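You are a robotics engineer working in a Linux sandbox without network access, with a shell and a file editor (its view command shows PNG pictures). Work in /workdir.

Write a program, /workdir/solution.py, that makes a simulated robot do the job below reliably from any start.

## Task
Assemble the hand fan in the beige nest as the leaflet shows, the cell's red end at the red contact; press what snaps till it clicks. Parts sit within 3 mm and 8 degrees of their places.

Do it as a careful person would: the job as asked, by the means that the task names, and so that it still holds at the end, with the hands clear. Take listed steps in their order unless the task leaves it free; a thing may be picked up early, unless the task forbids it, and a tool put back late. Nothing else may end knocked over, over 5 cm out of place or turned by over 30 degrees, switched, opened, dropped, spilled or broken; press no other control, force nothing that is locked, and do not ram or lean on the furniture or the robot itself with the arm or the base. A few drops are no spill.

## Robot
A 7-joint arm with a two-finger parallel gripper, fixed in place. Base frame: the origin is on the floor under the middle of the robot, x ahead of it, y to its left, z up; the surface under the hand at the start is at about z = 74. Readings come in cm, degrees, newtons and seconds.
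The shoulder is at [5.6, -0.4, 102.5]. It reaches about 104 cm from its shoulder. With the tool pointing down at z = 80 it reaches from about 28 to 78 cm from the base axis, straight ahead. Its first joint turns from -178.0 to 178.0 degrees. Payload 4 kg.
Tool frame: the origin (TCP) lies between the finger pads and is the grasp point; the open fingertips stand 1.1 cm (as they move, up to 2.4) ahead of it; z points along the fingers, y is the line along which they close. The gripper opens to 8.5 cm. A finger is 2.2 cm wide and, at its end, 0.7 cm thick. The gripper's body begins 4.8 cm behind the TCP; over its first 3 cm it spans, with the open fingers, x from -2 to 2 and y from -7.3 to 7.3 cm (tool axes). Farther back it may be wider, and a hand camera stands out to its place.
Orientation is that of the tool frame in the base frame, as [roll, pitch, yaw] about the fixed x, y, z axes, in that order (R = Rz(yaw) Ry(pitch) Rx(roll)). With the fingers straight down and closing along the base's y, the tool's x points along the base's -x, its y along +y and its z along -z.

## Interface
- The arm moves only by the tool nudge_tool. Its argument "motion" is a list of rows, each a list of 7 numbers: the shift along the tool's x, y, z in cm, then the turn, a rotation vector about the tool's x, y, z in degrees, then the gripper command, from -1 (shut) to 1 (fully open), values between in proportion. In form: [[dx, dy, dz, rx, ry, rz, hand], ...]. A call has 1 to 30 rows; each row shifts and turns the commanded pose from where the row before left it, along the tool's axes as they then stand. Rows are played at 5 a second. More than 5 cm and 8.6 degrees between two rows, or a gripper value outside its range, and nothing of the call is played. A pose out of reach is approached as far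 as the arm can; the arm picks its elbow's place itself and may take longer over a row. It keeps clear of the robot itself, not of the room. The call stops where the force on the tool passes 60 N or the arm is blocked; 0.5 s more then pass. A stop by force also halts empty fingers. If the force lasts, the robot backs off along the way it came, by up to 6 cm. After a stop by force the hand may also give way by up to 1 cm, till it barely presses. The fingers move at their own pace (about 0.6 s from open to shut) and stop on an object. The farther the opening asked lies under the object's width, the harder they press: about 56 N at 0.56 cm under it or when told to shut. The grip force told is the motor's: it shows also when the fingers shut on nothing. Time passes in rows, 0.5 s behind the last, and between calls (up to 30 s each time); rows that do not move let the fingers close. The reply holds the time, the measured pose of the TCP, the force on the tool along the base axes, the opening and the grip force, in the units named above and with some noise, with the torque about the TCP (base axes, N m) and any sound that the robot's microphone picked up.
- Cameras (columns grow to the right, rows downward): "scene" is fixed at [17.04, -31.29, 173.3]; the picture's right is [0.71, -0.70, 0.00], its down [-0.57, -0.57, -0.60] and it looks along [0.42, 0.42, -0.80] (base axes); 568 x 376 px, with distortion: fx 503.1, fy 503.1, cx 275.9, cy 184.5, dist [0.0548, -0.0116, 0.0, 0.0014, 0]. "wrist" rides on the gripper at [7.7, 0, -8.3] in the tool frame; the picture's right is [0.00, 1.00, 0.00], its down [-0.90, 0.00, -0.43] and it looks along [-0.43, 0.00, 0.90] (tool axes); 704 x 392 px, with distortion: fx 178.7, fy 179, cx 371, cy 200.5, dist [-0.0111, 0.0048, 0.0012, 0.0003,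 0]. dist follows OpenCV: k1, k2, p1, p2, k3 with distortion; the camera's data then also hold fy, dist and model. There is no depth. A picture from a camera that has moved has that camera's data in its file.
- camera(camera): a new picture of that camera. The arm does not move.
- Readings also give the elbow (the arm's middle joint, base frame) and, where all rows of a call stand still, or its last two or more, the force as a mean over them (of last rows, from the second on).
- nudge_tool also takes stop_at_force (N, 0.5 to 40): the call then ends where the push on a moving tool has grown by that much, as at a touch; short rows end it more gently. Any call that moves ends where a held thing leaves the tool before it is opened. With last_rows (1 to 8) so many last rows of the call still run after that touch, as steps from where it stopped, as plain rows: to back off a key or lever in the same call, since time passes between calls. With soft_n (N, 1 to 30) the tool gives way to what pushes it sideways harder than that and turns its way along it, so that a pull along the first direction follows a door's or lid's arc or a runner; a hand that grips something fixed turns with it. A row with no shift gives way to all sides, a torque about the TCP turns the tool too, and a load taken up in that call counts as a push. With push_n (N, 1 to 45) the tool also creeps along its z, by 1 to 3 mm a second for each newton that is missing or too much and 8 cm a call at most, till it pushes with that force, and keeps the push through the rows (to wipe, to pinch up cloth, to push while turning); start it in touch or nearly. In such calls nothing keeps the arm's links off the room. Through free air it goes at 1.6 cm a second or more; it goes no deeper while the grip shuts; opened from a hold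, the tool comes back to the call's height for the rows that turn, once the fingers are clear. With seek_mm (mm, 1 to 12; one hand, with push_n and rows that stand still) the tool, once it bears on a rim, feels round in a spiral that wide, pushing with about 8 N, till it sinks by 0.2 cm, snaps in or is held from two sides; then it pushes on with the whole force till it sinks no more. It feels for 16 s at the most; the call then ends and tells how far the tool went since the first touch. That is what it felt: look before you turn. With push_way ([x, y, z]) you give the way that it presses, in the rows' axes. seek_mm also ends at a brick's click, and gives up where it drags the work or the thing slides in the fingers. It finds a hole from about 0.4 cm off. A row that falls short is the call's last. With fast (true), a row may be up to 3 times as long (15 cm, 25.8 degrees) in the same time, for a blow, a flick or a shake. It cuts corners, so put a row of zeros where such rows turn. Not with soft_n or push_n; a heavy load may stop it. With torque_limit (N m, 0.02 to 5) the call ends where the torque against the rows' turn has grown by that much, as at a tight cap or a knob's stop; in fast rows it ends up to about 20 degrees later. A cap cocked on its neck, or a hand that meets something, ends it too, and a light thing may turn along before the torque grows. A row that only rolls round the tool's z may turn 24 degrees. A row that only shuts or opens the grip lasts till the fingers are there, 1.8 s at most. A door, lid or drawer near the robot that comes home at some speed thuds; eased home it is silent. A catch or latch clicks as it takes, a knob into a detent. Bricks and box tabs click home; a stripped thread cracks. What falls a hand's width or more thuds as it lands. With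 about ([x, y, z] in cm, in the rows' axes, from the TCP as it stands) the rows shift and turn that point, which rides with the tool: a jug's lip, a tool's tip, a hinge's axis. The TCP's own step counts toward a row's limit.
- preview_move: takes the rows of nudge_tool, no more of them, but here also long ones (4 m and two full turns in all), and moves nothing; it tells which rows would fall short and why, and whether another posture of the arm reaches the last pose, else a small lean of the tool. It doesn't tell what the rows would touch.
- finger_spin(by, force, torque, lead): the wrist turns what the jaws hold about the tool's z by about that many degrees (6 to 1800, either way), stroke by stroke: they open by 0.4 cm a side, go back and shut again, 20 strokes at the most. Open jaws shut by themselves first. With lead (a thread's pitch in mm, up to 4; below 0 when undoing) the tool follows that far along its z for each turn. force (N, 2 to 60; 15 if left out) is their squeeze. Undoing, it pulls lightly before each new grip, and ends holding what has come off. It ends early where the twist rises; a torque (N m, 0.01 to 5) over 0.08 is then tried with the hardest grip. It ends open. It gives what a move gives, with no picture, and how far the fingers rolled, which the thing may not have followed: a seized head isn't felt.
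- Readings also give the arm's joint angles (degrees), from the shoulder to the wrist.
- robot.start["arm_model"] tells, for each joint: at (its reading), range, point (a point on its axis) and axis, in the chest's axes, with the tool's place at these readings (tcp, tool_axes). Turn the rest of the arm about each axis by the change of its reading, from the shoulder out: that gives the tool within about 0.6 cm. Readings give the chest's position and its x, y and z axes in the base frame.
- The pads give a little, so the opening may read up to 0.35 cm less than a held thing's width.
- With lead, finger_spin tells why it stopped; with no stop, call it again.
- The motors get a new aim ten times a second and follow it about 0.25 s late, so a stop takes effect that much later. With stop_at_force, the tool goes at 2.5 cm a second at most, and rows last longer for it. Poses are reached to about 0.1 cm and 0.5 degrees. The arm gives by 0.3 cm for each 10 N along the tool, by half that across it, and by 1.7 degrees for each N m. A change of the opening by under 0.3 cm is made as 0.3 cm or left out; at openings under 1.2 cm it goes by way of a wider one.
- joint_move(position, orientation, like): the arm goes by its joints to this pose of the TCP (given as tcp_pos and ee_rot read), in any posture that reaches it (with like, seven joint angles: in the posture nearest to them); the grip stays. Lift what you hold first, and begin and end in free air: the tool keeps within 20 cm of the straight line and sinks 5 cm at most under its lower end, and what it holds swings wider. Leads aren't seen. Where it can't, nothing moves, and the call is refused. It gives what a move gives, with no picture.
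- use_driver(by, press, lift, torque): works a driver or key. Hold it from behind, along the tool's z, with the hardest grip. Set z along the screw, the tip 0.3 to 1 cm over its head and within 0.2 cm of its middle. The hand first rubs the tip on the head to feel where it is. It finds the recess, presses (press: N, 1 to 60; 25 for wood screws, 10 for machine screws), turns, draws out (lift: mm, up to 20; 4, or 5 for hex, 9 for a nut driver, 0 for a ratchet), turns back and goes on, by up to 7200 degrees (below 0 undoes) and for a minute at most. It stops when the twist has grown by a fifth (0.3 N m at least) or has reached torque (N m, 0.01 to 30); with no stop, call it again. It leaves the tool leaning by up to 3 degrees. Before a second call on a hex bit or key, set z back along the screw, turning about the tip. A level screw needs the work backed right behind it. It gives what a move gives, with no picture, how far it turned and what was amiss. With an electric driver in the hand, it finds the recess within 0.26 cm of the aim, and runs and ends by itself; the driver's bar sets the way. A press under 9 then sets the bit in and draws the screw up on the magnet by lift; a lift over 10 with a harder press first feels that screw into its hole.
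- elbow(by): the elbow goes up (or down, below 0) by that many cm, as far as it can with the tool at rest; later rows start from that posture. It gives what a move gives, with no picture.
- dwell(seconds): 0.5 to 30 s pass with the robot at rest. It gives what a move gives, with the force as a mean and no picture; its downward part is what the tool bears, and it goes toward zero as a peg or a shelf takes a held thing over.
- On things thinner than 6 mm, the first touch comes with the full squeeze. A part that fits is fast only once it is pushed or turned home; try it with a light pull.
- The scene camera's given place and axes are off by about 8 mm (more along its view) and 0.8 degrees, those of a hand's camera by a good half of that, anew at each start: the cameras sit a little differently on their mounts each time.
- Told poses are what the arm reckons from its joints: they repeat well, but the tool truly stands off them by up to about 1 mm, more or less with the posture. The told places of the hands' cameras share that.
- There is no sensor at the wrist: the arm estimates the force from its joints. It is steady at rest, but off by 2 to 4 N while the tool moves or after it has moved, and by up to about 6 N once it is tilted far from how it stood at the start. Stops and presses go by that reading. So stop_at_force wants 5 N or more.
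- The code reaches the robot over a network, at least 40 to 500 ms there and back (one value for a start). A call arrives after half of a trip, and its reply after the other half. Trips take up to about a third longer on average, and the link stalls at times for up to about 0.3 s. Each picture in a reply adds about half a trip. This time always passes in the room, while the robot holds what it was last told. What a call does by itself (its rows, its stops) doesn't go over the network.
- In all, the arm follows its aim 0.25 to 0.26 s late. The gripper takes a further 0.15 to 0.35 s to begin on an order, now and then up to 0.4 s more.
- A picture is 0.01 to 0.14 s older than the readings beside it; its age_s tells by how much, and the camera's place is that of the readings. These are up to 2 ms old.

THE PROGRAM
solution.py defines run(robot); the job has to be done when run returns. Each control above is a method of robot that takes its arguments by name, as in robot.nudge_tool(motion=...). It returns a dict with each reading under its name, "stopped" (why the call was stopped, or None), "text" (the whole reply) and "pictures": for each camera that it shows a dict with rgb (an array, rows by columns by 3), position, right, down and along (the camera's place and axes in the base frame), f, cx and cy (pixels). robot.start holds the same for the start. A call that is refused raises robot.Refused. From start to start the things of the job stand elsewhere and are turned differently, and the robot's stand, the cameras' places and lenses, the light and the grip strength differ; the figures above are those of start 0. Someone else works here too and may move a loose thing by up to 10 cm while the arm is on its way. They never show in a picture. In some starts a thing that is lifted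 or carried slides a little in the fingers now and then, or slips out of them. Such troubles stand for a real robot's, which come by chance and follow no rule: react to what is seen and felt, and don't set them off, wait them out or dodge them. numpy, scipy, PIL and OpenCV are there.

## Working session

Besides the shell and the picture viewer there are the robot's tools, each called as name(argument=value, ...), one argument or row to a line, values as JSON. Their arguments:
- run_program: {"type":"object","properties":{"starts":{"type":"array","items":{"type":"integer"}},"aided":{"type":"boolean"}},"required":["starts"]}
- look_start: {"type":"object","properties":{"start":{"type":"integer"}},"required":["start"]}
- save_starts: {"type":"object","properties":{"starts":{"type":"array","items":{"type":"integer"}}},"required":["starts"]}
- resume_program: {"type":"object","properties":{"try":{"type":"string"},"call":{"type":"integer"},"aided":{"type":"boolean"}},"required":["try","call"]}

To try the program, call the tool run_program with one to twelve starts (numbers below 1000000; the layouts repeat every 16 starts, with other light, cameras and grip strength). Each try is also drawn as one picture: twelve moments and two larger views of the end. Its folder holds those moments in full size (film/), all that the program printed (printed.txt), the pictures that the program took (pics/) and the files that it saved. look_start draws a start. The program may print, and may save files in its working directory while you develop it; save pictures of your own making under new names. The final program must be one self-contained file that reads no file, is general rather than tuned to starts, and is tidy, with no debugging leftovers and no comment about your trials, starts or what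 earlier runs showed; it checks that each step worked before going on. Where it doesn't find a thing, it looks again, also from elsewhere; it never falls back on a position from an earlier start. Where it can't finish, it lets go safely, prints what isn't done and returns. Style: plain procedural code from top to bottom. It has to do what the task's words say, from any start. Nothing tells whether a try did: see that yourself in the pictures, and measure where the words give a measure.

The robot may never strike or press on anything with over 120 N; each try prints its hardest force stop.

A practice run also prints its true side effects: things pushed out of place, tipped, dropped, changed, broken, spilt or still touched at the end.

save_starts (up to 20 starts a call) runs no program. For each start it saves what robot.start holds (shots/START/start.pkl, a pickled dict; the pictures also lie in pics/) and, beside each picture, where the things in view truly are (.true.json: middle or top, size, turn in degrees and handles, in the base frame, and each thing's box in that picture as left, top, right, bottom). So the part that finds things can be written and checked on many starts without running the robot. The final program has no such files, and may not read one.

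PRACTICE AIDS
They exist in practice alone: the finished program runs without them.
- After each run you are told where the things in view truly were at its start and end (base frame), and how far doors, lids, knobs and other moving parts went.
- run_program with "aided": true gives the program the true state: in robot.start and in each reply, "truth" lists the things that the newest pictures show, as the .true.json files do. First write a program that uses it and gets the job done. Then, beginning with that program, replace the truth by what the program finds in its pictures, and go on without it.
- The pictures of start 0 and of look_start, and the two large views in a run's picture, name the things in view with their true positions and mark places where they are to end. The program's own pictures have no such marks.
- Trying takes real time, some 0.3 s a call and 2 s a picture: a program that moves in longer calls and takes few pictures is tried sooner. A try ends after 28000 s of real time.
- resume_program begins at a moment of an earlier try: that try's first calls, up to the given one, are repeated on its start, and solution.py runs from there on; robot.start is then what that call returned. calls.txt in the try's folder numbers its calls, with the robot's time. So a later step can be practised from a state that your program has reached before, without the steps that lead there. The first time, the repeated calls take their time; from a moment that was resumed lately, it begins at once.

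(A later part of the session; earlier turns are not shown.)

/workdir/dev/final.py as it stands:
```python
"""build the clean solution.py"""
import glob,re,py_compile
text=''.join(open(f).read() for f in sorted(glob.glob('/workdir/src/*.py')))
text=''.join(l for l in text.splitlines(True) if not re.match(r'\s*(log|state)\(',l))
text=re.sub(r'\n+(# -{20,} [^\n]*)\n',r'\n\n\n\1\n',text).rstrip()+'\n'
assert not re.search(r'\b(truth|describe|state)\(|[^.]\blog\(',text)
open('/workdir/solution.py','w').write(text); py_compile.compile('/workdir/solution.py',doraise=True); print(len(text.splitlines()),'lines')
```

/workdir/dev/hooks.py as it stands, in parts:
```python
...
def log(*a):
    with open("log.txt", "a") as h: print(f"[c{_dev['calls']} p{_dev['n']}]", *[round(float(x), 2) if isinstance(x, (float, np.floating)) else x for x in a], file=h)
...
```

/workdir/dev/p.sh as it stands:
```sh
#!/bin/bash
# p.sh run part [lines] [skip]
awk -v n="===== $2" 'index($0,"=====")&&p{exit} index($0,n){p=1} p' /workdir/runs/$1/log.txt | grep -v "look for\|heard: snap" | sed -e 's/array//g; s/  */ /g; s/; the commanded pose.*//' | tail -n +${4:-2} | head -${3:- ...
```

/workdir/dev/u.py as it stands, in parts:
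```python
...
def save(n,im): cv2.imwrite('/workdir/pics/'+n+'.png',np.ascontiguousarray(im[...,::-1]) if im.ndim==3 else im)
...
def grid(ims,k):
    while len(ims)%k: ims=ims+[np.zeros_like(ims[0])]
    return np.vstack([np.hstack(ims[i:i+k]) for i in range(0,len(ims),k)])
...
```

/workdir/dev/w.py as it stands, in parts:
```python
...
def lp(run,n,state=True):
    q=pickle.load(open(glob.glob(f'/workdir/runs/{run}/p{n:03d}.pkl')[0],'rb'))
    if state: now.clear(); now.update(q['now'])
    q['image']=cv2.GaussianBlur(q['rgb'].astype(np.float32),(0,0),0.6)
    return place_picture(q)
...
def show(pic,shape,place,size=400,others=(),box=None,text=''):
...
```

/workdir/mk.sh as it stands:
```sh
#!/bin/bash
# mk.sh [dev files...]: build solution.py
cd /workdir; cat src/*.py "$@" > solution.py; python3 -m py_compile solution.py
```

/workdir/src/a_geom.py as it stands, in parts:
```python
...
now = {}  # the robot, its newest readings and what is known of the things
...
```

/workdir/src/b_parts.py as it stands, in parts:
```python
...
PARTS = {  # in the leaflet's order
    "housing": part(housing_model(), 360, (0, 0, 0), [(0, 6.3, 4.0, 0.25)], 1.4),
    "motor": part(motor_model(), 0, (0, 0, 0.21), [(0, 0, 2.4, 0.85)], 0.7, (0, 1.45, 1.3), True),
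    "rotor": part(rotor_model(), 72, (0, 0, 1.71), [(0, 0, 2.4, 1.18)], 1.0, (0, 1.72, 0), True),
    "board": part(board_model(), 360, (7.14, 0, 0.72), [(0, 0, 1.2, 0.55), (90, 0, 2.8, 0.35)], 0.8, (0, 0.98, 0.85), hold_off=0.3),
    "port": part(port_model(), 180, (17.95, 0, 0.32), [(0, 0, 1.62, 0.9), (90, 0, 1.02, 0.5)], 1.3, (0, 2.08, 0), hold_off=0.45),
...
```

```bash
cd /workdir; python3 dev/final.py && cp solution.py dev/solution_042.py; python3 dev/s.py 042 -q 0 | cut -c1-200; for s in 112 128; do dev/p.sh 042_start$s key 12 | cut -c1-150; done; echo; dev/p.sh 041_start236 key 22 | cut -c1-150; echo; dev/p.sh 041_start108 port 40 | cut -c1-150
```

```text
1863 lines
042_start104 The fan is assembled. | takes {'rotor': 2, 'black contact': 2, 'cell': 2}

042_start112 The fan is assembled. | takes {'rotor': 2, 'red contact': 2, 'cover': 3, 'key': 6, 'knob': 5}

042_start113 The fan is assembled. | takes {'housing': 2, 'board': 2, 'cell': 2, 'key': 6, 'knob': 6}

042_start114 The fan is assembled. | takes {'board': 2, 'knob': 4}

042_start115 The fan is assembled. | takes {}

042_start116 The fan is assembled. | takes {'motor': 2, 'cell': 2}

042_start117 The fan is assembled. | takes {'housing': 2, 'port': 2, 'red contact': 4, 'cap': 2}

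042_start118 The fan is assembled. | takes {}

042_start119 The fan is assembled. | takes {'motor': 2, 'board': 2, 'black contact': 2}

042_start120 The fan is assembled. | takes {'rotor': 3, 'black contact': 2, 'cell': 3, 'cover': 2}

042_start122 The fan is assembled. | takes {'board': 2}
042_start128 The fan is assembled. | takes {'rotor': 2, 'red contact': 2, 'cover': 3, 'key': 4}

[c278 p70] seen key (True, 0.54, ([55.441, 0.978, 74.59 ]), ([-0.043, 0.002, 0. ])) TRUE [55.5, 1.0] foot 74.0 yaw -135.0 tilt 90
[c280 p70] take False 0.32 45.35 [-5.622 -5.692] miss 0.04
[c282 p71] gripped 1.16 34.1 0.72 [0.051 0.075] [0.872 0.09 2.013] [-0.1 -0. 0. ]
[c282 p71] lay at [51.848 -5.824 74.59 ] -68.0 [-3.145 7.385]
[c286 p72] laid [-0.04 0.09 0.01]
[c290 p73] seen key (True, 0.77, ([52.248, -6.405, 74.59 ]), ([0.105, 0.137, 0. ])) TRUE [52.3, -6.3] foot 73.9 yaw 20.0 tilt 90
[c294 p75] bore 0.75 {1: -0.09389484, -1: 0.48001415} [-0.04 0.035 0. ] 108.93
[c296 p75] take None None -71.07 [ 19.461 -56.756] miss 0.05
[c298 p76] gripped 1.19 30.2 0.9 [0.04 0.006] [-0.038 0.043 3.313] [ 0.2 0. -0. ]
[c298 p76] lay at [52.486 -3.279 74. ] -4.0 [-30.279 1.984]
[c301 p77] laid [-0.02 0.09 0.02]
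[c305 p78] seen key (True, 0.89, ([52.473, -3.186, 74.775]), ([-0.013, 0.093, 0. ])) TRUE [52.5, -3.1] foot 74.0 yaw 6.0 tilt 0
[c300 p74] seen key (True, 0.57, ([55.483, 1.089, 74.59 ]), ([ 0.008, -0.064, 0. ])) TRUE [55.5, 1.0] foot 74.0 yaw -135.0 tilt 90
[c302 p74] take False 0.23 43.43 [-5.81 -5.5 ] miss 0.05
[c304 p75] gripped 1.2 24.8 0.83 [0.026 0.062] [0.837 0.021 2.072] [ 0.3 -0. -0. ]
[c304 p75] lay at [51.855 -5.821 74.59 ] -68.0 [-2.96 7.497]
[c305 p75] !! stopped in row 11: the held thing left the tool
[c317 p81] look near key 1.03 False at [25.4 0.1 -0.6] tilt 90 TRUE d 0.1 tilt 90
[c319 p81] take False 1.29 -11.7 [-0. -0.] miss 0.04
[c321 p82] gripped 1.16 24.9 0.71 [-0.007 -0.008] [-0.78 0.027 2.048] [-0.1 0. 0. ]
[c321 p82] lay at [63.921 -8.979 74.59 ] 82.0 [0.013 0.065]
[c324 p83] laid [ 0.05 -0.06 -0.04]
[c328 p84] seen key (True, 0.7, ([64.03 , -8.265, 74.59 ]), ([ 0.004, -0.053, 0. ])) TRUE [64.1, -8.3] foot 73.8 yaw 172.0 tilt 90
[c332 p86] bore 0.78 {1: 0.6175691, -1: -0.11040652} [0.035 0.153 0. ] 81.14

[c246 p60] seen key (True, 0.65, ([61.907, 13.264, 74.59 ]), ([-0.009, -0.258, 0. ])) TRUE [61.9, 13.4] foot 74.0 yaw 131.0 tilt 90
[c248 p60] take False 0.3 -51.4 [ 18.716 -23.446] miss 0.05
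[c250 p61] gripped 0.72 0.1 0.0 [0. 0.] [-1.167 0.072 1.92 ] [-0. 0. 0.]
[c254 p62] seen key (False, 0.65, ([61.907, 13.264, 74.59 ]), ([0., 0., 0.])) TRUE [61.6, 13.7] foot 73.9 yaw 137.0 tilt 90
[c266 p68] look near key 0.7 False at [ 4. 7.9 -0.6] tilt 90 TRUE d 0.0 tilt 90
[c269 p68] take False 0.17 49.13 [-18.89 -3.49] miss 0.03
[c271 p69] gripped 0.61 0.0 0.0 [0. 0.] [-0.176 -0.005 2.747] [-0. 0. -0.]
[c285 p75] look near key 0.72 False at [ 4.2 8. -0.6] tilt 90 TRUE d 0.1 tilt 90
[c288 p75] take False 0.25 54.43 [ 3.036 24.875] miss 0.05
[c289 p75] !! stopped in row 3: the held thing left the tool
[c290 p76] gripped 0.52 0.0 0.0 [0. 0.] [-2.554 0.008 1.629] [ 0. 0. -0.]
[c294 p77] seen key (False, 0.6, ([61.733, 13.518, 74.59 ]), ([0., 0., 0.])) TRUE [62.7, 11.8] foot 73.8 yaw -14.0 tilt 90
[c306 p83] look near key 0.98 False at [ 6. 9. -0.6] tilt 90 TRUE d 0.1 tilt 90
[c308 p83] take False 0.3 77.96 [-11.736 2.502] miss 0.13
[c309 p83] !! stopped in row 3: the held thing left the tool
[c310 p84] gripped 0.61 0.0 0.4 [-0.006 0. ] [ 0.72 -0.132 3.007] [ 0. 0. -0.]
[c324 p90] look near key 0.97 False at [ 6.1 9.7 -0.6] tilt 90 TRUE d 0.1 tilt 90
[c324 p90] rescue {'cost': 10.15, 'width': 1.18, 'opening': 2.38, 'left': 0.0, 'room': 0.41}
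[c326 p90] take None 0.41 -101.7 [0. 0.] miss 0.05
[c328 p91] gripped 1.19 22.5 0.71 [-0.064 -0.01 ] [ 0.768 -0.007 1.996] [-0. 0. 0.]
[c328 p91] lay at [67.394 5.098 74.57 ] 94.0 [-0.093 -0.312]
[c333 p92] laid [ 0. -0.04 -0.01]

[c136 p40] seen port (True, 0.84, ([ 79.846, -27.76 , 75.01 ]), ([-0.028, 0.042, 0. ])) TRUE [80.0, -27.8] foot 74.0 yaw -74.0 tilt 0
[c138 p40] take False 1.81 16.15 [21.132 6.119] miss 0.08
[c140 p41] gripped 1.01 36.4 0.79 [0.001 0.092] [-0.811 0.055 3.003] [0. 0. 0.1]
[c140 p41] lay at [ 62.24 -25.218 74. ] -24.0 [20.104 -8.79 ]
[c143 p42] laid [0.07 0.03 0.01]
[c148 p43] seen port (True, 0.83, ([ 62.27 , -25.164, 75.01 ]), ([0.03 , 0.054, 0. ])) TRUE [62.4, -25.1] foot 74.0 yaw -114.0 tilt 0
[c150 p43] take True 2.48 -113.55 [-0. 0.] miss 0.04
[c152 p44] gripped 1.6 31.3 0.7 [-0.084 0.083] [-0.098 0.066 3.288] [ 0. 0. -0.1]
[c156 p45] held 0.65 [-0.001 -0. ] -0.19 err [ 0.07 -0.02 1.84] TRUE [-0.1 0.07] foot 1.8 yaw 90.0 tilt 0
[c158 p45] touch [ 0. -0.02 0.42] F [1.8, 0.7, -0.2] w 1.6 
[c165 p45] pressed -0.38 -0.43 10 [2.2, -0.9, 9.6] False -0.07
[c178 p51] look near port 0.61 True at [17.9 -0.1 0.9] tilt 171 TRUE d 0.5 tilt 56
[c178 p51] rescue {'cost': 195.35, 'width': 1.02, 'opening': 2.22, 'left': 90.0, 'room': 0.09}
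[c180 p51] take None 0.09 -3.79 [-33.336 -6.208] miss 0.34
[c193 p57] look near port 0.68 True at [17.8 -0.2 1. ] tilt 128 TRUE d 0.5 tilt 53
[c193 p57] rescue {'cost': 173.7, 'width': 1.62, 'opening': 2.82, 'left': 92.0, 'room': 0.41}
[c195 p57] take None 0.41 -89.71 [-3.16 1.499] miss 0.11
[c197 p58] gripped 1.6 31.4 0.96 [-0.038 -0.001] [0.627 0.006 2.273] [-0.2 0. -0.2]
[c199 p59] !! comes free 0.63 0.55
[c199 p59] lay at [58.464 -8.312 74.559] -68.0 [-14.028 35.124]
[c202 p60] laid [-0.04 0.01 1.34]
[c203 p60] laid [ 0.04 0.08 -0.03]
[c217 p66] look near port 1.06 True at [25.6 4.6 -0.7] tilt 89 TRUE d 0.2 tilt 90
[c217 p66] rescue {'cost': 37.54, 'width': 1.62, 'opening': 2.82, 'left': 2.0, 'room': 0.72}
[c219 p66] take None 0.72 109.75 [-15.442 46.367] miss 0.07
[c221 p67] gripped 1.6 31.8 0.95 [0.054 0.054] [0.279 0.005 3.385] [ 0.6 -0. 0. ]
[c221 p67] lay at [ 57.453 -11.053 74.018] -72.0 [-11.926 36.161]
[c224 p68] laid [-0.03 0.04 0.23]
[c228 p69] seen port (True, 0.79, ([ 57.352, -10.933, 75.01 ]), ([-0.089, 0.086, 0. ])) TRUE [57.5, -10.9] foot 74.0 yaw -72.0 tilt 0
[c230 p69] take True 2.48 -72.15 [-0. -0.] miss 0.08
[c232 p70] gripped 1.6 31.5 0.72 [-0.103 -0. ] [-0.061 0.011 3.212] [ 0. 0. -0.2]
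[c235 p71] held 0.8 [0.006 0.032] -0.0 err [0.07 0.04 1.94] TRUE [-0. 0.07] foot 1.9 yaw 90.0 tilt 0
[c237 p71] touch [ 0. -0.13 0.41] F [0.0, -0.9, 1.0] w 1.6 
[c245 p71] pressed -0.35 -0.47 10 [2.0, -1.9, 10.4] False -0.07
[c258 p77] look near port 0.68 True at [17.9 -0.2 0.9] tilt 169 TRUE d 0.6 tilt 57
[c258 p77] rescue {'cost': 214.22, 'width': 1.62, 'opening': 2.82, 'left': 110.0, 'room': 0.33}
[c260 p77] take None 0.33 89.92 [-4.206 -0.046] miss 0.11
[c262 p78] gripped 1.6 31.8 0.51 [-0.103 0.005] [-0.702 -0.127 2.017] [ 0. -0. -0.2]
[c264 p79] !! comes free 0.66 0.65
[c264 p79] lay at [57.205 -7.733 74.961] 22.0 [55.595 22.08 ]
```

```bash
cd /workdir && dev/p.sh 041_start108 port 70 40 | cut -c1-150 | grep -E "held|touch|pressed|SEATED"; cat > dev/ev.py <<'E'
"""events per part over batches"""
import sys,glob,re,collections
C=collections.defaultdict(collections.Counter); n=0
for b in sys.argv[1:]:
  for d in sorted(glob.glob(f'/workdir/runs/{b}_*')):
    n+=1; part=None; last=''
    for l in open(d+'/log.txt'):
        t=l.split('] ',1)[1].strip()
        if t.startswith('====='): part=t[6:]; C[part]['runs']+=1
        elif t.startswith('touch'): C[part]['inserts']+=1
        elif t.startswith('!! nudged'): C[part]['nudged']+=1
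        elif 'held thing left' in t: C[part]['slips']+=1
        elif t.startswith('pressed'):
            v=t.split(); C[part]['press']+=1
            if float(v[2])<-0.25: C[part]['press low']+=1
            elif float(v[2])>0.2: C[part]['press high']+=1
        elif t.startswith('gripped') and float(t.split()[2])<5: C[part]['empty grip']+=1
        elif t.startswith('rescue'): C[part]['rescue']+=1
        elif t.startswith('!! drag'): C[part]['drag']+=1
        elif t.startswith('look for'): C[part]['scan']+=1
        elif t.startswith('FAILED'): C[part]['FAILED']+=1
K=['runs','inserts','nudged','press','press low','press high','slips','empty grip','rescue','drag','scan','FAILED']
print(n,'runs',*K,sep=' | ')
for p,c in C.items(): print(f'{str(p):14}',*[f'{c[k]:6}' for k in K])
E
python3 dev/ev.py 037 040 041 042
```

```text
[c265 p79] !! stopped in row 16: the held thing left the tool
[c307 p95] held 0.78 [0.007 0.053] -0.27 err [-0.01 0.08 1.98] TRUE [-0.1 0.17] foot 2.0 yaw 89.0 tilt 0
[c309 p95] touch [-0.01 0.07 0.52] F [2.4, 0.2, 0.2] w 1.6 
[c316 p95] pressed 0.04 0.01 10 [-0.8, 0.3, 10.0] False -0.07
[c319 p96] SEATED port 0.61 0 [0.025 0.007] -0.36 housing [0.082 0.072] -0.28 TRUE [-0.1 0.07] foot -0.0 yaw 90.0 tilt 0Traceback (most recent call last):
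  File "/workdir/dev/ev.py", line 7, in <module>
    for l in open(d+'/log.txt'):
             ~~~~^^^^^^^^^^^^^^
FileNotFoundError: [Errno 2] No such file or directory: '/workdir/runs/037_start98/log.txt'
```

```bash
cd /workdir && sed -i "s#sorted(glob.glob(f'/workdir/runs/{b}_\*')):#[x[:-8] for x in sorted(glob.glob(f'/workdir/runs/{b}_*/log.txt'))]:#" dev/ev.py && python3 dev/ev.py 037 040 041 042; cat > dev/t.py <<'E'
exec(open('/workdir/dev/w.py').read())
ims=[]
for n in (45,49,50,51,71,75,95,96):
    p=lp('041_start108',n)
    ims.append(show(p,PARTS['port']['shape'],now['housing']@PARTS['port']['seat'],400,box=((0,0,1),90)))
save('t',grid(ims,4))
E
python3 dev/t.py
```

```text
47 | runs | runs | inserts | nudged | press | press low | press high | slips | empty grip | rescue | drag | scan | FAILED
housing            47     48      3      0      0      0      3      1      1      0      0      0
motor              47     48      5     46      0      0      8     16     23      5     12      1
rotor              46     46      2     46      0      0      3      2      0      0      0      0
board              46     44      1     46      0      0      1      2      0      0      0      0
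port               46     67     20     47      2      0      2      1      7      0     24      1
black contact      45     45      0     45      0      0      1      0      1      0      0      0
red contact        45     45      0     45      0      0      3      0      4      0      0      0
cell               45     46      3     44      0      0      6      1      0      0     12      1
cover              44     57     14     44      0      0      3      0      0      0      0      0
key                44     46      5     43      0      0      7     10     16     11      0      1
knob               43     45      5     43      0      0      3      2      6      0      0      0
grille             43     46      3     43      0      0      2      1      3      0      0      0
cap                43     44      0     44      0      1      0      0      1      0      0      0
```

View /workdir/pics/t.png

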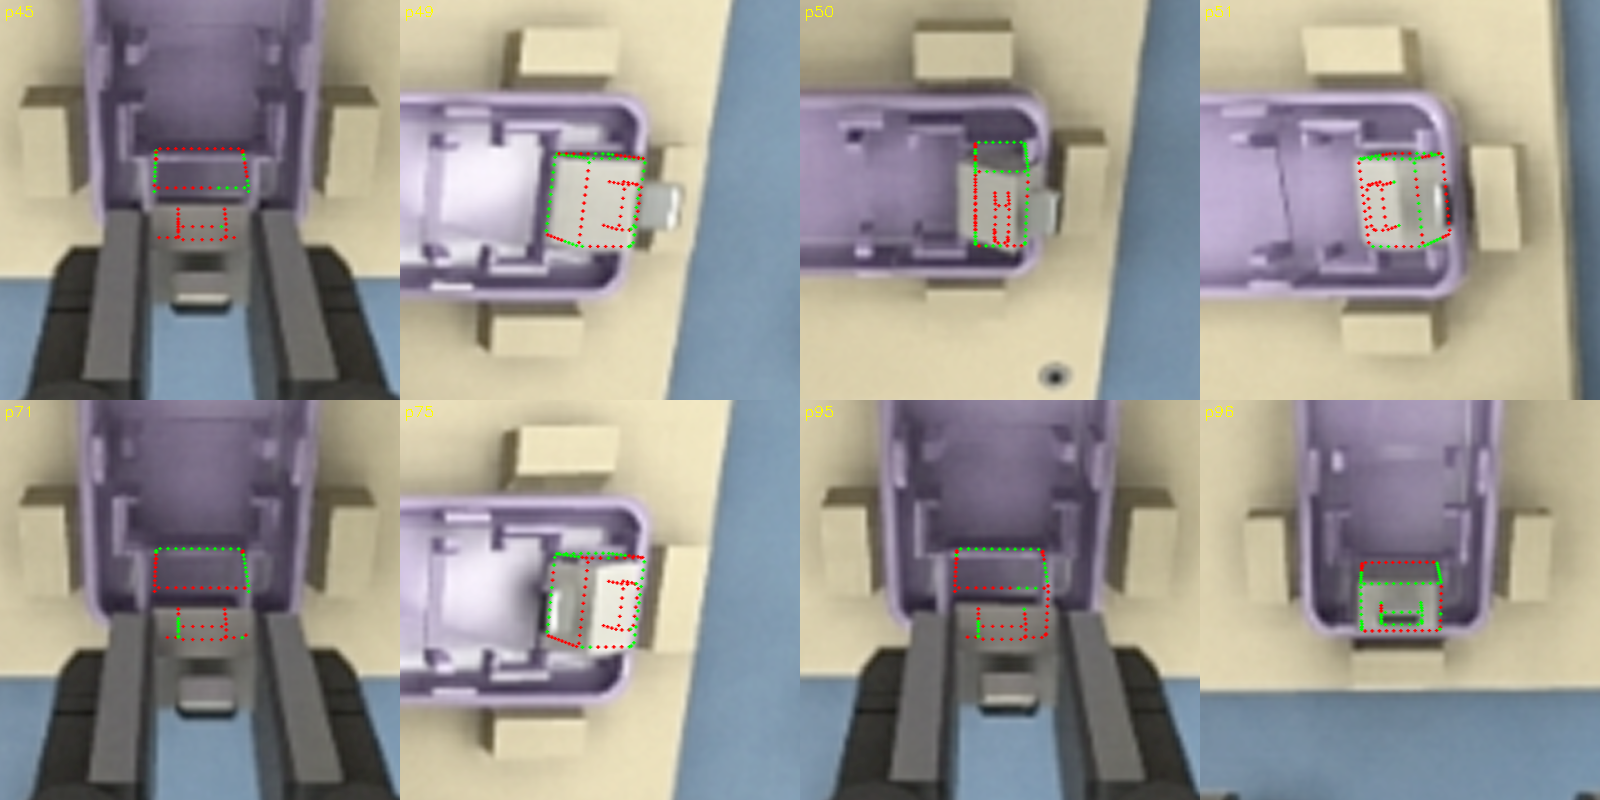

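```bash
cd /workdir && cat > dev/nu.py <<'E'
import sys,glob,re,numpy as np
part=sys.argv[1]; rows=[]
for b in sys.argv[2:]:
  for f in sorted(glob.glob(f'/workdir/runs/{b}_*/log.txt')):
    t=open(f).read()
    if '===== '+part not in t: continue
    t=t.split('===== '+part+'\n')[1].split('=====')[0]; out=[]
    for l in t.split('\n'):
        v=[float(x) for x in re.findall(r'-?\d+\.?\d*(?:e-?\d+)?',l.split('] ',1)[-1])]
        if '  held' in l: h=v
        if 'touch' in l: out.append(f'({v[0]:.2f},{v[1]:.2f},{v[2]:.2f}|h{h[1]:.2f},{h[2]:.2f},{h[3]:.1f})'.replace('0.','.'))
        if 'nudged' in l: out.append(f'N{v[2]:.2f}')
        if 'pressed' in l and v[1]<-.25: out.append('LOW')
        if 'SEATED' in l: out.append(f'S({v[2]:.2f},{v[3]:.2f},{v[4]:.1f})')
    if any(o[0] in 'NL' for o in out): print(f.split('/')[-2],*out)
    elif out: rows.append([float(x) for x in re.findall(r'-?\d*\.\d+',out[0])][:3]+[float(x) for x in re.findall(r'-?\d*\.\d+',out[-1])][:3])
rows=np.array([r for r in rows if len(r)==6]); print(len(rows),'clean: touch xyz, seated x y yaw',rows.mean(0).round(2),rows.std(0).round(2))
E
python3 dev/nu.py port 034 035 037 040 041 042; python3 dev/nu.py cover 034 035 037 040 041 042; grep -n "def port_model" -A10 src/b_parts.py; grep -n "def housing_model" -A22 src/b_parts.py
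```

```text
035_start90 (.08,.07,.72|h.08,.03,.0) N0.68 (-.01,-.12,.53|h-.00,.00,-.1) S(0.11,-0.07,0.2)
040_start236 (-.06,.03,.96|h.01,.01,-.1) N0.91 (.04,-.07,.94|h.00,.02,.0) N0.90 (-.01,.09,.97|h.01,-.01,-.0) N0.93 (.00,.08,.94|h.01,.01,-.1) N0.90 (.09,.06,.91|h.01,-.01,-.1) N0.88 (-.01,.04,.92|h.01,-.03,.1) N0.89 (.06,.10,.94|h.02,.03,-.0) N0.89 (.06,.02,.94|h.02,.02,-.0) N0.90 (-.01,.06,.94|h.00,-.00,.1) N0.90 (.04,.06,.98|h.03,.02,-.0) N0.95 (.13,.12,.98|h.01,.04,.1) N0.93 (-.03,.02,.98|h.00,.03,-.0) N0.93 (-.02,.00,.96|h.01,.04,.0) N0.91 (.01,-.06,.96|h.00,.01,.0) N0.92 (.03,.11,.95|h.01,.01,.1) N0.91 (.00,.01,.97|h.01,-.00,-.0) N0.92 (.12,.08,.95|h.00,-.01,.1) N0.90 (-.16,.02,.96|h.00,-.01,.1) N0.91 (-.03,.05,.98|h.02,.04,-.0) N0.91 (-.00,-.10,.98|h.01,.03,-.0) N0.93
041_start108 (.00,-.02,.42|h-.00,-.00,-.2) LOW (.00,-.13,.41|h.01,.03,-.0) LOW (-.01,.07,.52|h.01,.05,-.3) S(0.03,0.01,-0.4)
66 clean: touch xyz, seated x y yaw [ 0.01  0.01  0.45  0.05 -0.01 -0.01] [0.03 0.04 0.04 0.05 0.04 0.43]
034_start74 (.01,-.02,.59|h.06,.06,.4) N0.52 (.01,-.10,.54|h.04,.04,.1) N0.52 (-.02,-.03,.55|h.01,.03,-.1) N0.51 (-.02,.03,.16|h-.00,.00,-.0) S(-0.02,-0.02,-0.0)
034_start76 (-.01,-.01,1.49|h.01,.00,-.0) N0.54 (-.03,-.05,.87|h-.00,-.01,1.0) N0.14 S(0.03,-0.01,0.0)
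034_start79 (.07,.03,.94|h.01,-.01,.1) N0.94 (.00,-.04,.95|h.04,-.08,.6) N0.95 (.00,.11,.92|h.02,-.04,.6) N0.92 (.00,.04,.15|h-.01,.01,.1) S(0.01,-0.01,-0.1)
035_start86 (-.03,-.03,.35|h.01,.00,-.0) N0.13 S(-0.03,-0.01,0.2)
035_start87 (-.07,.08,1.69|h.13,.02,.3) N1.12 (-.04,-.04,1.11|h.06,-.07,.1) N0.98 (-.03,.07,.99|h.09,-.03,-.1) N0.99 (.04,-.03,.18|h.01,-.01,-.0) S(-0.02,-0.01,-0.1)
035_start90 (-.06,.03,.40|h.00,.01,.0) N0.40 (.02,.03,.40|h.00,.00,.1) N0.40 (.05,.10,.40|h-.01,.00,.1) N0.41 (-.02,.02,.39|h-.02,.00,-.0) N0.39 (.07,-.03,.41|h.00,.00,.1) N0.37 (-.07,.02,.37|h-.01,.00,.2) N0.37 (-.02,.02,.39|h.01,.00,-.0) N0.38 (-.04,-.11,.36|h.01,.00,.1) N0.34 (-.03,.08,.36|h-.00,.00,.2) N0.36 (.02,-.01,.38|h.02,.00,-.0) N0.37 (.08,-.01,.37|h-.00,.00,.1) N0.36 (-.11,.02,1.24|h.01,.00,.1) N0.91 (-.03,-.04,.43|h.00,.00,.0) N0.43 (-.03,-.07,.42|h-.00,.00,-.0) N0.40 (.02,.16,.44|h-.01,.00,-.0) N0.44 (.00,.03,.38|h.00,.00,.0) N0.38 (.07,.02,.34|h-.00,.00,.0) N0.34 (-.02,-.04,.54|h-.00,.00,-.0) N0.33 (-.07,.02,.39|h-.01,.00,.0) N0.39 (-.05,-.15,.16|h.00,.00,-.0) S(0.02,-0.02,0.0)
037_start90 (-.04,-.06,.47|h.02,.04,.2) N0.40 (-.03,-.06,.48|h.02,.03,.1) N0.40 (.02,.16,.67|h.01,.00,.1) N0.66 (-.02,-.05,.17|h-.01,.00,-.0) S(-0.01,-0.01,0.0)
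040_start201 (-.00,-.07,.97|h.12,-.14,.4) N0.88 (-.06,-.09,.86|h.08,-.07,.3) N0.84 (-.03,.09,1.10|h.05,-.04,.2) N1.10 (-.02,.03,1.26|h-.00,.00,-.1) N0.93 (.08,-.00,.47|h-.06,.02,1.0) N0.13 S(-0.01,-0.01,-0.0)
042_start120 (-.07,.03,.85|h.09,.12,-.4) N0.72 (-.06,-.06,.79|h.06,.06,-.2) N0.73 (-.01,.10,.96|h.04,.03,-.3) N0.73 (-.01,.02,.17|h.00,.01,-.0) S(-0.01,-0.02,-0.1)
042_start128 (-.02,-.03,.63|h.06,.09,.2) N0.57 (.04,-.10,1.02|h.10,.11,.2) N0.92 (.05,.16,1.24|h.06,.05,.2) N1.23 (-.05,.01,.14|h.01,-.00,.0) S(0.01,-0.02,0.0)
56 clean: touch xyz, seated x y yaw [-0.02  0.02  0.16 -0.01 -0.02 -0.07] [0.03 0.03 0.03 0.01 0.01 0.1 ]
100:def port_model():
101-    items = block(rectangle(1.02, 1.62), 0, 1.41) + block(rectangle(0.26, 0.8), 1.41, 2.02, foot=False)
102-    items += paint_sides("steel", 0.52, 0, *mesh((-0.5, 0.5), (0.35, 1.05))) + paint_sides("steel", 0.14, 0, (0, 1.75))
103-    items += paint_sides("steel", 0.82, 90, (0, 0.35), (0, 1.05)) + paint_foot("steel", *ring(0.25, 4))
104-    return model(items + paint("steel", 1.42, *mesh((-0.27, 0.27), (-0.56, 0.56))) + paint("slot", 2.03, (0, -0.15), (0, 0.15)))
105-
106-
107-def contact_model(colour):
108-    items = block(rectangle(0.71, 2.4), 0, 1.91)
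109-    for y in (-0.395, 0.395):
110-        items += line((-0.355, y, 1.91), (0.355, y, 1.91))
56:def housing_model():
57-    handle = rectangle(14.6, 3.99, 11.67, corner=0.6)
58-    items = wall(circle(5)[::2], 0.2, 0, 2.6) + loop(circle(5), 2.63, 0.3) + [("flank", (0, 0, 5, 0, 2.6))]
59-    items += loop(circle(1.51), 0.82) + loop(circle(1.23), 0.82)
60-    items += solid(rectangle(0.44, 4, 4.82), 0, 2.6) + line((5.04, -2, 2.63), (5.04, 2, 2.63))
61-    items += wall(rectangle(14.6, 3.99, 11.67), 0.2, 0, 0.95) + loop(handle[np.r_[0:5, 11:16]], 1.02, 0.2)
62-    for x, y in mesh((10.4, 15.5), (-1.7, 1.7)):
63-        items += solid(rectangle(0.9, 0.2, x, y), 0, 1.5)
64-    items += paint("lilac", 0.8, (0, 0), *mesh((7, 10, 13, 16, 18.4), (-1.4, 1.4))) + paint("lilac", 2.63, *ring(4.8, 10))
65-    return model(items)
66-
67-
68-def motor_model():
69-    items = solid(circle(1.13), 0, 1.31) + loop(circle(1.15), 1.35) + loop(circle(0.38), 1.48) + loop(circle(1.16), 0)
70-    items += [("flank", (0, 0, 1.18, 0, 1.3))] + paint_round("metal", 1.2, 0.3, 1.0) + paint_foot("metal", *ring(0.8, 6))
71-    items += solid(circle(0.08), 1.3, 2.3) + loop(circle(0.12)[::6], 2.3) + [("flank", (0, 0, 0.11, 1.5, 2.3))] + paint_round("metal", 0.09, 2.0)
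72-    return model(items + paint("steel", 1.35, *ring(0.95, 10)) + paint("brass", 1.49, *ring(0.28, 4)))
73-
74-
75-def rotor_model():
76-    blade = np.array([(0.26, 1.26, 0.98), (0.26, 2.05, 0.97), (0.14, 2.55, 0.97), (-0.1, 3.06, 0.97),
77-                      (-0.6, 3.61, 0.99), (0.03, 3.99, 0.88), (0.84, 4.05, 0.74), (1.86, 3.69, 0.58),
78-                      (2.55, 3.1, 0.43), (2.79, 2.27, 0.31), (1.8, 1.07, 0.33)])
```

```bash
cd /workdir && ./mk.sh dev/hooks.py
```

```text
(no output)
```

run_program(
  starts=[121,123,124,125,126,127,129,130,131,132,133,134],
  aided=true,
)

```text
start 121: the program ran to its end; ended at 699 s after 405 calls; force stops 0; side effects: none; picture: runs/043_start121/film.png
truly, at the start (base frame, cm): fan housing middle [39.8, 13.8, 75.5], turned -79.0 degrees; circuit board middle [79.6, -20.9, 74.9], turned 74.0 degrees; red contact middle [62.6, 7.6, 74.9], turned -115.0 degrees; black contact middle [61.1, -7.3, 74.9], turned 14.0 degrees; battery cell middle [43.8, -3.5, 74.9], turned -136.0 degrees; charging port middle [55.8, -25.0, 75.0], turned -77.0 degrees; fan motor middle [55.1, 49.1, 75.2], turned -1.0 degrees; small rotor middle [56.7, 37.7, 74.8], turned -57.0 degrees; front grille middle [85.4, 45.7, 75.0], turned -56.0 degrees; centre cap middle [43.8, 40.9, 74.6], turned -9.0 degrees; long cover middle [39.2, -18.0, 74.8], turned -160.0 degrees; speed knob middle [61.4, -23.0, 74.7], turned -147.0 degrees; power key middle [48.2, -9.3, 74.6], turned -168.0 degrees
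truly, at the end (base frame, cm): fan housing middle [53.8, 10.8, 76.7], turned -90.0 degrees; small rotor middle [53.8, 17.9, 77.8], turned -3.0 degrees; front grille middle [53.8, 17.8, 78.9], turned 4.0 degrees; centre cap middle [53.8, 17.8, 79.6], turned 34.0 degrees; long cover middle [53.7, 5.8, 77.1], turned -90.0 degrees; speed knob middle [53.7, 11.5, 77.9], turned 164.0 degrees; power key middle [53.7, 9.8, 77.7], turned 81.0 degrees; leaflet middle [84.2, 4.4, 87.3], turned -85.0 degrees
The fan is assembled.

start 123: the program ran to its end; ended at 813 s after 462 calls; force stops 0; side effects: none; picture: runs/043_start123/film.png
truly, at the start (base frame, cm): fan housing middle [55.6, 47.5, 75.5], turned 76.0 degrees; circuit board middle [70.0, -11.5, 74.9], turned -177.0 degrees; red contact middle [73.7, 10.2, 74.9], turned -7.0 degrees; black contact middle [69.2, 3.5, 74.9], turned -32.0 degrees; battery cell middle [45.9, 3.5, 74.9], turned -78.0 degrees; charging port middle [53.0, -9.4, 75.0], turned 77.0 degrees; fan motor middle [66.7, 52.1, 75.2], turned -11.0 degrees; small rotor middle [70.4, 39.8, 74.8], turned -76.0 degrees; front grille middle [80.2, 58.8, 75.0], turned 28.0 degrees; centre cap middle [43.8, 18.0, 74.6], turned 143.0 degrees; long cover middle [56.5, -2.5, 74.8], turned 6.0 degrees; speed knob middle [78.6, 1.3, 74.7], turned -65.0 degrees; power key middle [73.5, -5.1, 74.6], turned -48.0 degrees
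truly, at the end (base frame, cm): fan housing middle [58.7, 15.9, 76.7], turned -90.0 degrees; small rotor middle [58.8, 23.1, 77.8], turned -8.0 degrees; front grille middle [58.7, 22.9, 78.9], turned 78.0 degrees; centre cap middle [58.7, 22.9, 79.6], turned -152.0 degrees; long cover middle [58.7, 10.9, 77.1], turned -90.0 degrees; speed knob middle [58.7, 16.7, 77.9], turned -166.0 degrees; power key middle [58.7, 15.0, 77.7], turned 63.0 degrees; leaflet middle [91.5, 23.0, 87.3], turned -90.0 degrees
The fan is assembled.

start 124: the program ran to its end; ended at 859 s after 477 calls; force stops 0; side effects: none; picture: runs/043_start124/film.png
truly, at the start (base frame, cm): fan housing middle [39.6, 32.4, 75.5], turned 35.0 degrees; circuit board middle [61.9, -6.2, 74.9], turned -178.0 degrees; red contact middle [66.6, -2.2, 74.9], turned -48.0 degrees; black contact middle [70.4, -1.7, 74.9], turned -121.0 degrees; battery cell middle [64.5, -14.4, 74.9], turned 91.0 degrees; charging port middle [80.0, -27.8, 75.0], turned -74.0 degrees; fan motor middle [64.0, 3.8, 75.2], turned -31.0 degrees; small rotor middle [64.3, 30.7, 74.8], turned -76.0 degrees; front grille middle [66.5, 47.2, 75.0], turned -121.0 degrees; centre cap middle [71.2, 14.6, 74.6], turned 11.0 degrees; long cover middle [40.9, -10.2, 74.8], turned 139.0 degrees; speed knob middle [50.7, -7.9, 74.7], turned -22.0 degrees; power key middle [61.9, 13.4, 74.6], turned 131.0 degrees
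truly, at the end (base frame, cm): fan housing middle [53.7, 10.8, 76.7], turned -90.0 degrees; small rotor middle [53.8, 17.9, 77.8], turned -13.0 degrees; front grille middle [53.7, 17.8, 78.9], turned -70.0 degrees; centre cap middle [53.7, 17.8, 79.6], turned 89.0 degrees; long cover middle [53.7, 5.8, 77.1], turned -90.0 degrees; speed knob middle [53.7, 11.5, 77.9], turned 79.0 degrees; power key middle [53.8, 9.8, 77.7], turned -171.0 degrees; leaflet middle [86.7, 11.0, 87.3], turned -90.0 degrees
The fan is assembled.

start 125: the program ran to its end; ended at 771 s after 425 calls; force stops 0; side effects: none; picture: runs/043_start125/film.png
truly, at the start (base frame, cm): fan housing middle [42.9, 27.8, 75.5], turned -72.0 degrees; circuit board middle [62.5, -51.6, 74.9], turned 157.0 degrees; red contact middle [77.1, -9.9, 74.9], turned -28.0 degrees; black contact middle [69.0, -14.7, 74.9], turned 103.0 degrees; battery cell middle [65.0, -28.9, 74.9], turned 120.0 degrees; charging port middle [74.1, -26.7, 75.0], turned -84.0 degrees; fan motor middle [67.1, -10.2, 75.2], turned 29.0 degrees; small rotor middle [64.9, 15.8, 74.8], turned 143.0 degrees; front grille middle [72.5, 41.3, 75.0], turned -142.0 degrees; centre cap middle [73.6, -20.6, 74.6], turned -57.0 degrees; long cover middle [47.1, -20.9, 74.8], turned -88.0 degrees; speed knob middle [45.4, -10.3, 74.7], turned 90.0 degrees; power key middle [57.7, -43.9, 74.6], turned 42.0 degrees
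truly, at the end (base frame, cm): fan housing middle [58.8, -4.1, 76.7], turned -90.0 degrees; small rotor middle [58.9, 2.8, 77.8], turned -142.0 degrees; front grille middle [58.8, 2.9, 78.9], turned -82.0 degrees; centre cap middle [58.8, 2.9, 79.6], turned 50.0 degrees; long cover middle [58.8, -9.1, 77.1], turned -90.0 degrees; speed knob middle [58.9, -3.3, 77.9], turned 31.0 degrees; power key middle [58.8, -5.0, 77.7], turned -172.0 degrees; leaflet middle [91.7, -5.4, 87.3], turned -90.0 degrees
The fan is assembled.

start 126: the program ran to its end; ended at 675 s after 380 calls; force stops 0; side effects: none; picture: runs/043_start126/film.png
truly, at the start (base frame, cm): fan housing middle [42.2, 42.1, 75.5], turned 143.0 degrees; circuit board middle [73.6, -2.9, 74.9], turned -170.0 degrees; red contact middle [71.0, 4.0, 74.9], turned 40.0 degrees; black contact middle [74.6, 8.2, 74.9], turned 101.0 degrees; battery cell middle [64.5, -10.2, 74.9], turned -79.0 degrees; charging port middle [44.3, -21.4, 75.0], turned 97.0 degrees; fan motor middle [42.8, 26.8, 75.2], turned 11.0 degrees; small rotor middle [62.5, 36.3, 74.8], turned -179.0 degrees; front grille middle [80.2, 43.7, 75.0], turned -52.0 degrees; centre cap middle [71.1, 14.7, 74.6], turned -174.0 degrees; long cover middle [47.1, 1.2, 74.8], turned -85.0 degrees; speed knob middle [68.9, -16.1, 74.7], turned 98.0 degrees; power key middle [57.7, -27.1, 74.6], turned -165.0 degrees
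truly, at the end (base frame, cm): fan housing middle [58.8, 10.8, 76.7], turned -90.0 degrees; small rotor middle [58.9, 17.8, 77.8], turned -122.0 degrees; front grille middle [58.8, 17.8, 78.9], turned 9.0 degrees; centre cap middle [58.8, 17.8, 79.6], turned -96.0 degrees; long cover middle [58.8, 5.8, 77.1], turned -90.0 degrees; speed knob middle [58.8, 11.5, 77.9], turned 167.0 degrees; power key middle [58.8, 9.8, 77.7], turned 160.0 degrees; leaflet middle [91.7, 11.0, 87.3], turned -90.0 degrees
The fan is assembled.

start 127: the program ran to its end; ended at 766 s after 401 calls; force stops 0; side effects: none; picture: runs/043_start127/film.png
truly, at the start (base frame, cm): fan housing middle [40.5, 30.9, 75.5], turned -126.0 degrees; circuit board middle [65.8, 9.6, 74.9], turned 102.0 degrees; red contact middle [61.9, -5.6, 74.9], turned -144.0 degrees; black contact middle [61.4, -18.1, 74.9], turned -94.0 degrees; battery cell middle [40.9, -15.7, 74.9], turned 132.0 degrees; charging port middle [63.9, 2.1, 75.0], turned 165.0 degrees; fan motor middle [78.3, 43.5, 75.2], turned -93.0 degrees; small rotor middle [68.2, 18.8, 74.8], turned 25.0 degrees; front grille middle [68.8, 35.4, 75.0], turned -83.0 degrees; centre cap middle [43.4, -3.2, 74.6], turned -61.0 degrees; long cover middle [63.0, -44.7, 74.8], turned 6.0 degrees; speed knob middle [55.8, -29.5, 74.7], turned 45.0 degrees; power key middle [55.8, -23.9, 74.6], turned -139.0 degrees
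truly, at the end (base frame, cm): fan housing middle [53.8, 0.8, 76.7], turned -90.0 degrees; small rotor middle [53.7, 7.8, 77.8], turned 98.0 degrees; front grille middle [53.8, 7.8, 78.9], turned -21.0 degrees; centre cap middle [53.8, 7.8, 79.6], turned 34.0 degrees; long cover middle [53.8, -4.2, 77.1], turned -90.0 degrees; speed knob middle [53.8, 1.5, 77.9], turned 139.0 degrees; power key middle [53.8, -0.2, 77.7], turned 99.0 degrees; leaflet middle [86.7, 1.0, 87.3], turned -90.0 degrees
The fan is assembled.

start 129: the program ran to its end; ended at 798 s after 480 calls; force stops 0; side effects: none; picture: runs/043_start129/film.png
truly, at the start (base frame, cm): fan housing middle [39.1, 23.3, 75.5], turned 139.0 degrees; circuit board middle [74.0, -29.1, 74.9], turned 167.0 degrees; red contact middle [72.0, -8.4, 74.9], turned 37.0 degrees; black contact middle [68.5, -22.5, 74.9], turned 112.0 degrees; battery cell middle [69.7, -37.1, 74.9], turned 90.0 degrees; charging port middle [58.6, -40.0, 75.0], turned 50.0 degrees; fan motor middle [69.6, 24.7, 75.2], turned 29.0 degrees; small rotor middle [64.9, 13.2, 74.8], turned 162.0 degrees; front grille middle [81.4, 31.6, 75.0], turned -56.0 degrees; centre cap middle [64.0, -28.8, 74.6], turned -139.0 degrees; long cover middle [43.3, -30.9, 74.8], turned 114.0 degrees; speed knob middle [49.6, -48.4, 74.7], turned 92.0 degrees; power key middle [55.2, -22.6, 74.6], turned -118.0 degrees
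truly, at the end (base frame, cm): fan housing middle [53.8, -4.1, 76.7], turned -90.0 degrees; small rotor middle [54.0, 2.9, 77.8], turned -121.0 degrees; front grille middle [53.9, 2.9, 78.9], turned 11.0 degrees; centre cap middle [53.9, 2.9, 79.6], turned -23.0 degrees; long cover middle [53.8, -9.1, 77.1], turned -90.0 degrees; speed knob middle [53.8, -3.4, 77.9], turned 92.0 degrees; power key middle [53.8, -5.1, 77.7], turned 141.0 degrees; leaflet middle [86.5, -2.7, 87.3], turned -90.0 degrees
The fan is assembled.

start 130: the program ran to its end; ended at 695 s after 394 calls; force stops 0; side effects: none; picture: runs/043_start130/film.png
truly, at the start (base frame, cm): fan housing middle [48.5, 37.8, 75.5], turned -129.0 degrees; circuit board middle [66.4, -41.6, 74.9], turned -132.0 degrees; red contact middle [71.1, 2.4, 74.9], turned -5.0 degrees; black contact middle [56.9, -14.6, 74.9], turned -35.0 degrees; battery cell middle [64.8, -15.2, 74.9], turned 119.0 degrees; charging port middle [62.2, -35.1, 75.0], turned 147.0 degrees; fan motor middle [66.5, 5.8, 75.2], turned -58.0 degrees; small rotor middle [69.4, 21.7, 74.8], turned -102.0 degrees; front grille middle [82.0, 37.2, 75.0], turned -52.0 degrees; centre cap middle [56.5, 21.2, 74.6], turned 45.0 degrees; long cover middle [47.8, -29.2, 74.8], turned -80.0 degrees; speed knob middle [71.6, -1.8, 74.7], turned -159.0 degrees; power key middle [58.6, -45.7, 74.6], turned -75.0 degrees
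truly, at the end (base frame, cm): fan housing middle [53.8, 0.8, 76.7], turned -90.0 degrees; small rotor middle [53.9, 7.9, 77.8], turned -32.0 degrees; front grille middle [53.8, 7.8, 78.9], turned 12.0 degrees; centre cap middle [53.8, 7.8, 79.6], turned 112.0 degrees; long cover middle [53.8, -4.2, 77.1], turned -90.0 degrees; speed knob middle [53.7, 1.5, 77.9], turned -166.0 degrees; power key middle [53.8, -0.2, 77.7], turned 171.0 degrees; leaflet middle [87.1, 0.5, 87.3], turned -90.0 degrees
The fan is assembled.

start 131: the program ran to its end; ended at 719 s after 390 calls; force stops 0; side effects: none; picture: runs/043_start131/film.png
truly, at the start (base frame, cm): fan housing middle [49.4, 53.2, 75.5], turned 63.0 degrees; circuit board middle [69.0, 12.5, 74.9], turned 2.0 degrees; red contact middle [56.0, -5.4, 74.9], turned 7.0 degrees; black contact middle [67.5, 2.3, 74.9], turned 72.0 degrees; battery cell middle [51.5, -18.3, 74.9], turned -139.0 degrees; charging port middle [57.9, -24.9, 75.0], turned 66.0 degrees; fan motor middle [44.1, 20.2, 75.2], turned -38.0 degrees; small rotor middle [62.4, 29.4, 74.8], turned -32.0 degrees; front grille middle [71.1, 55.3, 75.0], turned 48.0 degrees; centre cap middle [65.6, -2.7, 74.6], turned -173.0 degrees; long cover middle [70.2, -20.8, 74.8], turned 102.0 degrees; speed knob middle [63.9, -32.1, 74.7], turned 1.0 degrees; power key middle [45.9, -17.7, 74.6], turned 29.0 degrees
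truly, at the end (base frame, cm): fan housing middle [53.7, 10.9, 76.7], turned -90.0 degrees; small rotor middle [53.7, 18.1, 77.8], turned 31.0 degrees; front grille middle [53.7, 17.9, 78.9], turned 99.0 degrees; centre cap middle [53.7, 17.9, 79.6], turned -80.0 degrees; long cover middle [53.7, 5.9, 77.1], turned -90.0 degrees; speed knob middle [53.7, 11.7, 77.9], turned 168.0 degrees; power key middle [53.7, 10.0, 77.7], turned 99.0 degrees; leaflet middle [86.7, 11.7, 87.3], turned -89.0 degrees
The fan is assembled.

start 132: the program ran to its end; ended at 883 s after 460 calls; force stops 0; side effects: none; picture: runs/043_start132/film.png
truly, at the start (base frame, cm): fan housing middle [40.6, 25.6, 75.5], turned 6.0 degrees; circuit board middle [51.6, -34.1, 74.9], turned -124.0 degrees; red contact middle [63.3, 2.1, 74.9], turned -29.0 degrees; black contact middle [65.8, -6.6, 74.9], turned 48.0 degrees; battery cell middle [74.4, -34.0, 74.9], turned -143.0 degrees; charging port middle [58.3, -11.4, 75.0], turned 159.0 degrees; fan motor middle [66.0, 39.6, 75.2], turned 60.0 degrees; small rotor middle [66.2, 30.1, 74.8], turned 97.0 degrees; front grille middle [77.1, 52.1, 75.0], turned -19.0 degrees; centre cap middle [66.5, 12.0, 74.6], turned -82.0 degrees; long cover middle [53.6, -17.9, 74.8], turned 0.0 degrees; speed knob middle [43.0, -8.5, 74.7], turned 93.0 degrees; power key middle [45.1, -32.5, 74.6], turned 133.0 degrees
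truly, at the end (base frame, cm): fan housing middle [53.8, 5.9, 76.7], turned -90.0 degrees; small rotor middle [53.8, 12.8, 77.8], turned 160.0 degrees; front grille middle [53.8, 12.9, 78.9], turned 34.0 degrees; centre cap middle [53.8, 12.9, 79.6], turned -3.0 degrees; long cover middle [53.8, 0.8, 77.1], turned -90.0 degrees; speed knob middle [53.8, 6.5, 77.9], turned 104.0 degrees; power key middle [53.8, 4.8, 77.7], turned 82.0 degrees; leaflet middle [85.9, 7.7, 87.3], turned -86.0 degrees
The fan is assembled.

start 133: the program ran to its end; ended at 693 s after 411 calls; force stops 0; side effects: none; picture: runs/043_start133/film.png
truly, at the start (base frame, cm): fan housing middle [64.7, 42.0, 75.5], turned -89.0 degrees; circuit board middle [58.4, -31.8, 74.9], turned 39.0 degrees; red contact middle [71.5, -3.5, 74.9], turned -59.0 degrees; black contact middle [72.6, -16.0, 74.9], turned 1.0 degrees; battery cell middle [63.9, -10.4, 74.9], turned -165.0 degrees; charging port middle [81.8, -17.0, 75.0], turned -49.0 degrees; fan motor middle [49.6, 10.1, 75.2], turned -80.0 degrees; small rotor middle [49.5, 39.7, 74.8], turned 156.0 degrees; front grille middle [81.1, 49.1, 75.0], turned 129.0 degrees; centre cap middle [73.9, 23.7, 74.6], turned 69.0 degrees; long cover middle [51.6, -13.3, 74.8], turned 70.0 degrees; speed knob middle [43.6, -21.7, 74.7], turned -15.0 degrees; power key middle [45.8, 1.3, 74.6], turned -88.0 degrees
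truly, at the end (base frame, cm): fan housing middle [58.8, 10.8, 76.7], turned -90.0 degrees; small rotor middle [58.8, 17.7, 77.8], turned -156.0 degrees; front grille middle [58.8, 17.8, 78.9], turned -170.0 degrees; centre cap middle [58.8, 17.8, 79.6], turned 138.0 degrees; long cover middle [58.8, 5.8, 77.1], turned -90.0 degrees; speed knob middle [58.9, 11.6, 77.9], turned 106.0 degrees; power key middle [58.9, 9.9, 77.7], turned 59.0 degrees; leaflet middle [91.8, 8.3, 87.3], turned -92.0 degrees
The fan is assembled.

start 134: the program ran to its end; ended at 677 s after 385 calls; force stops 0; side effects: none; picture: runs/043_start134/film.png
truly, at the start (base frame, cm): fan housing middle [37.7, 24.4, 75.5], turned 128.0 degrees; circuit board middle [44.0, -36.0, 74.9], turned 112.0 degrees; red contact middle [62.9, -9.6, 74.9], turned 88.0 degrees; black contact middle [65.3, -5.3, 74.9], turned 113.0 degrees; battery cell middle [71.5, -17.9, 74.9], turned -21.0 degrees; charging port middle [51.1, -23.0, 75.0], turned -38.0 degrees; fan motor middle [60.4, 39.5, 75.2], turned 38.0 degrees; small rotor middle [63.1, 24.7, 74.8], turned 43.0 degrees; front grille middle [71.0, 52.9, 75.0], turned -19.0 degrees; centre cap middle [53.3, -12.5, 74.6], turned -85.0 degrees; long cover middle [41.3, -3.1, 74.8], turned -60.0 degrees; speed knob middle [43.7, -13.8, 74.7], turned -25.0 degrees; power key middle [41.0, -24.4, 74.6], turned 107.0 degrees
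truly, at the end (base frame, cm): fan housing middle [53.8, 5.9, 76.7], turned -90.0 degrees; small rotor middle [53.6, 12.9, 77.8], turned 110.0 degrees; front grille middle [53.7, 12.9, 78.9], turned 32.0 degrees; centre cap middle [53.7, 12.9, 79.6], turned 20.0 degrees; long cover middle [53.8, 0.8, 77.1], turned -90.0 degrees; speed knob middle [53.8, 6.7, 77.9], turned 77.0 degrees; power key middle [53.8, 5.0, 77.7], turned 83.0 degrees; leaflet middle [86.7, 6.0, 87.3], turned -90.0 degrees
The fan is assembled.
```

```bash
cd /workdir; python3 dev/s.py 043 -q 0 | grep . | cut -c1-200; python3 dev/ev.py 042 043; ls runs | tail -3
```

```text
043_start121 The fan is assembled. | takes {'board': 2, 'red contact': 2}
043_start123 The fan is assembled. | takes {'motor': 2, 'rotor': 2, 'key': 6}
043_start124 The fan is assembled. | takes {'housing': 2, 'port': 2}
043_start125 The fan is assembled. | takes {'board': 2, 'port': 2, 'red contact': 2, 'cap': 2}
043_start126 The fan is assembled. | takes {}
043_start127 The fan is assembled. | takes {'motor': 2, 'cover': 2}
043_start129 The fan is assembled. | takes {'motor': 3, 'board': 2, 'cell': 2, 'knob': 4}
043_start130 The fan is assembled. | takes {'board': 2}
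043_start131 The fan is assembled. | takes {}
043_start132 The fan is assembled. | takes {'motor': 2, 'cell': 2, 'cover': 2}
043_start133 The fan is assembled. | takes {'housing': 2, 'port': 2, 'cap': 2}
043_start134 The fan is assembled. | takes {}
24 | runs | runs | inserts | nudged | press | press low | press high | slips | empty grip | rescue | drag | scan | FAILED
housing            24     23      1      0      0      0      4      0      0      0      0      0
motor              24     27      4     24      0      0      1      1      1      0      0      0
rotor              24     24      1     24      0      0      0      1      0      0      0      0
board              24     22      2     24      0      0      0      0      0      0      0      0
port               24     24      0     24      0      0      0      0      0      0      1      0
black contact      24     24      0     24      0      0      0      0      0      0      0      0
red contact        24     24      0     24      0      0      1      0      2      0      0      0
cell               24     24      0     24      0      0      3      0      0      0      0      0
cover              24     34     10     24      0      0      1      0      0      0      0      0
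key                24     24      3     24      0      0      4      0      2      0     12      0
knob               24     24      2     24      0      0      2      1      2      0      0      0
grille             24     24      0     24      0      0      0      0      0      0      0      0
cap                24     24      0     24      0      0      0      0      0      0      0      0
043_start132
043_start133
043_start134
```

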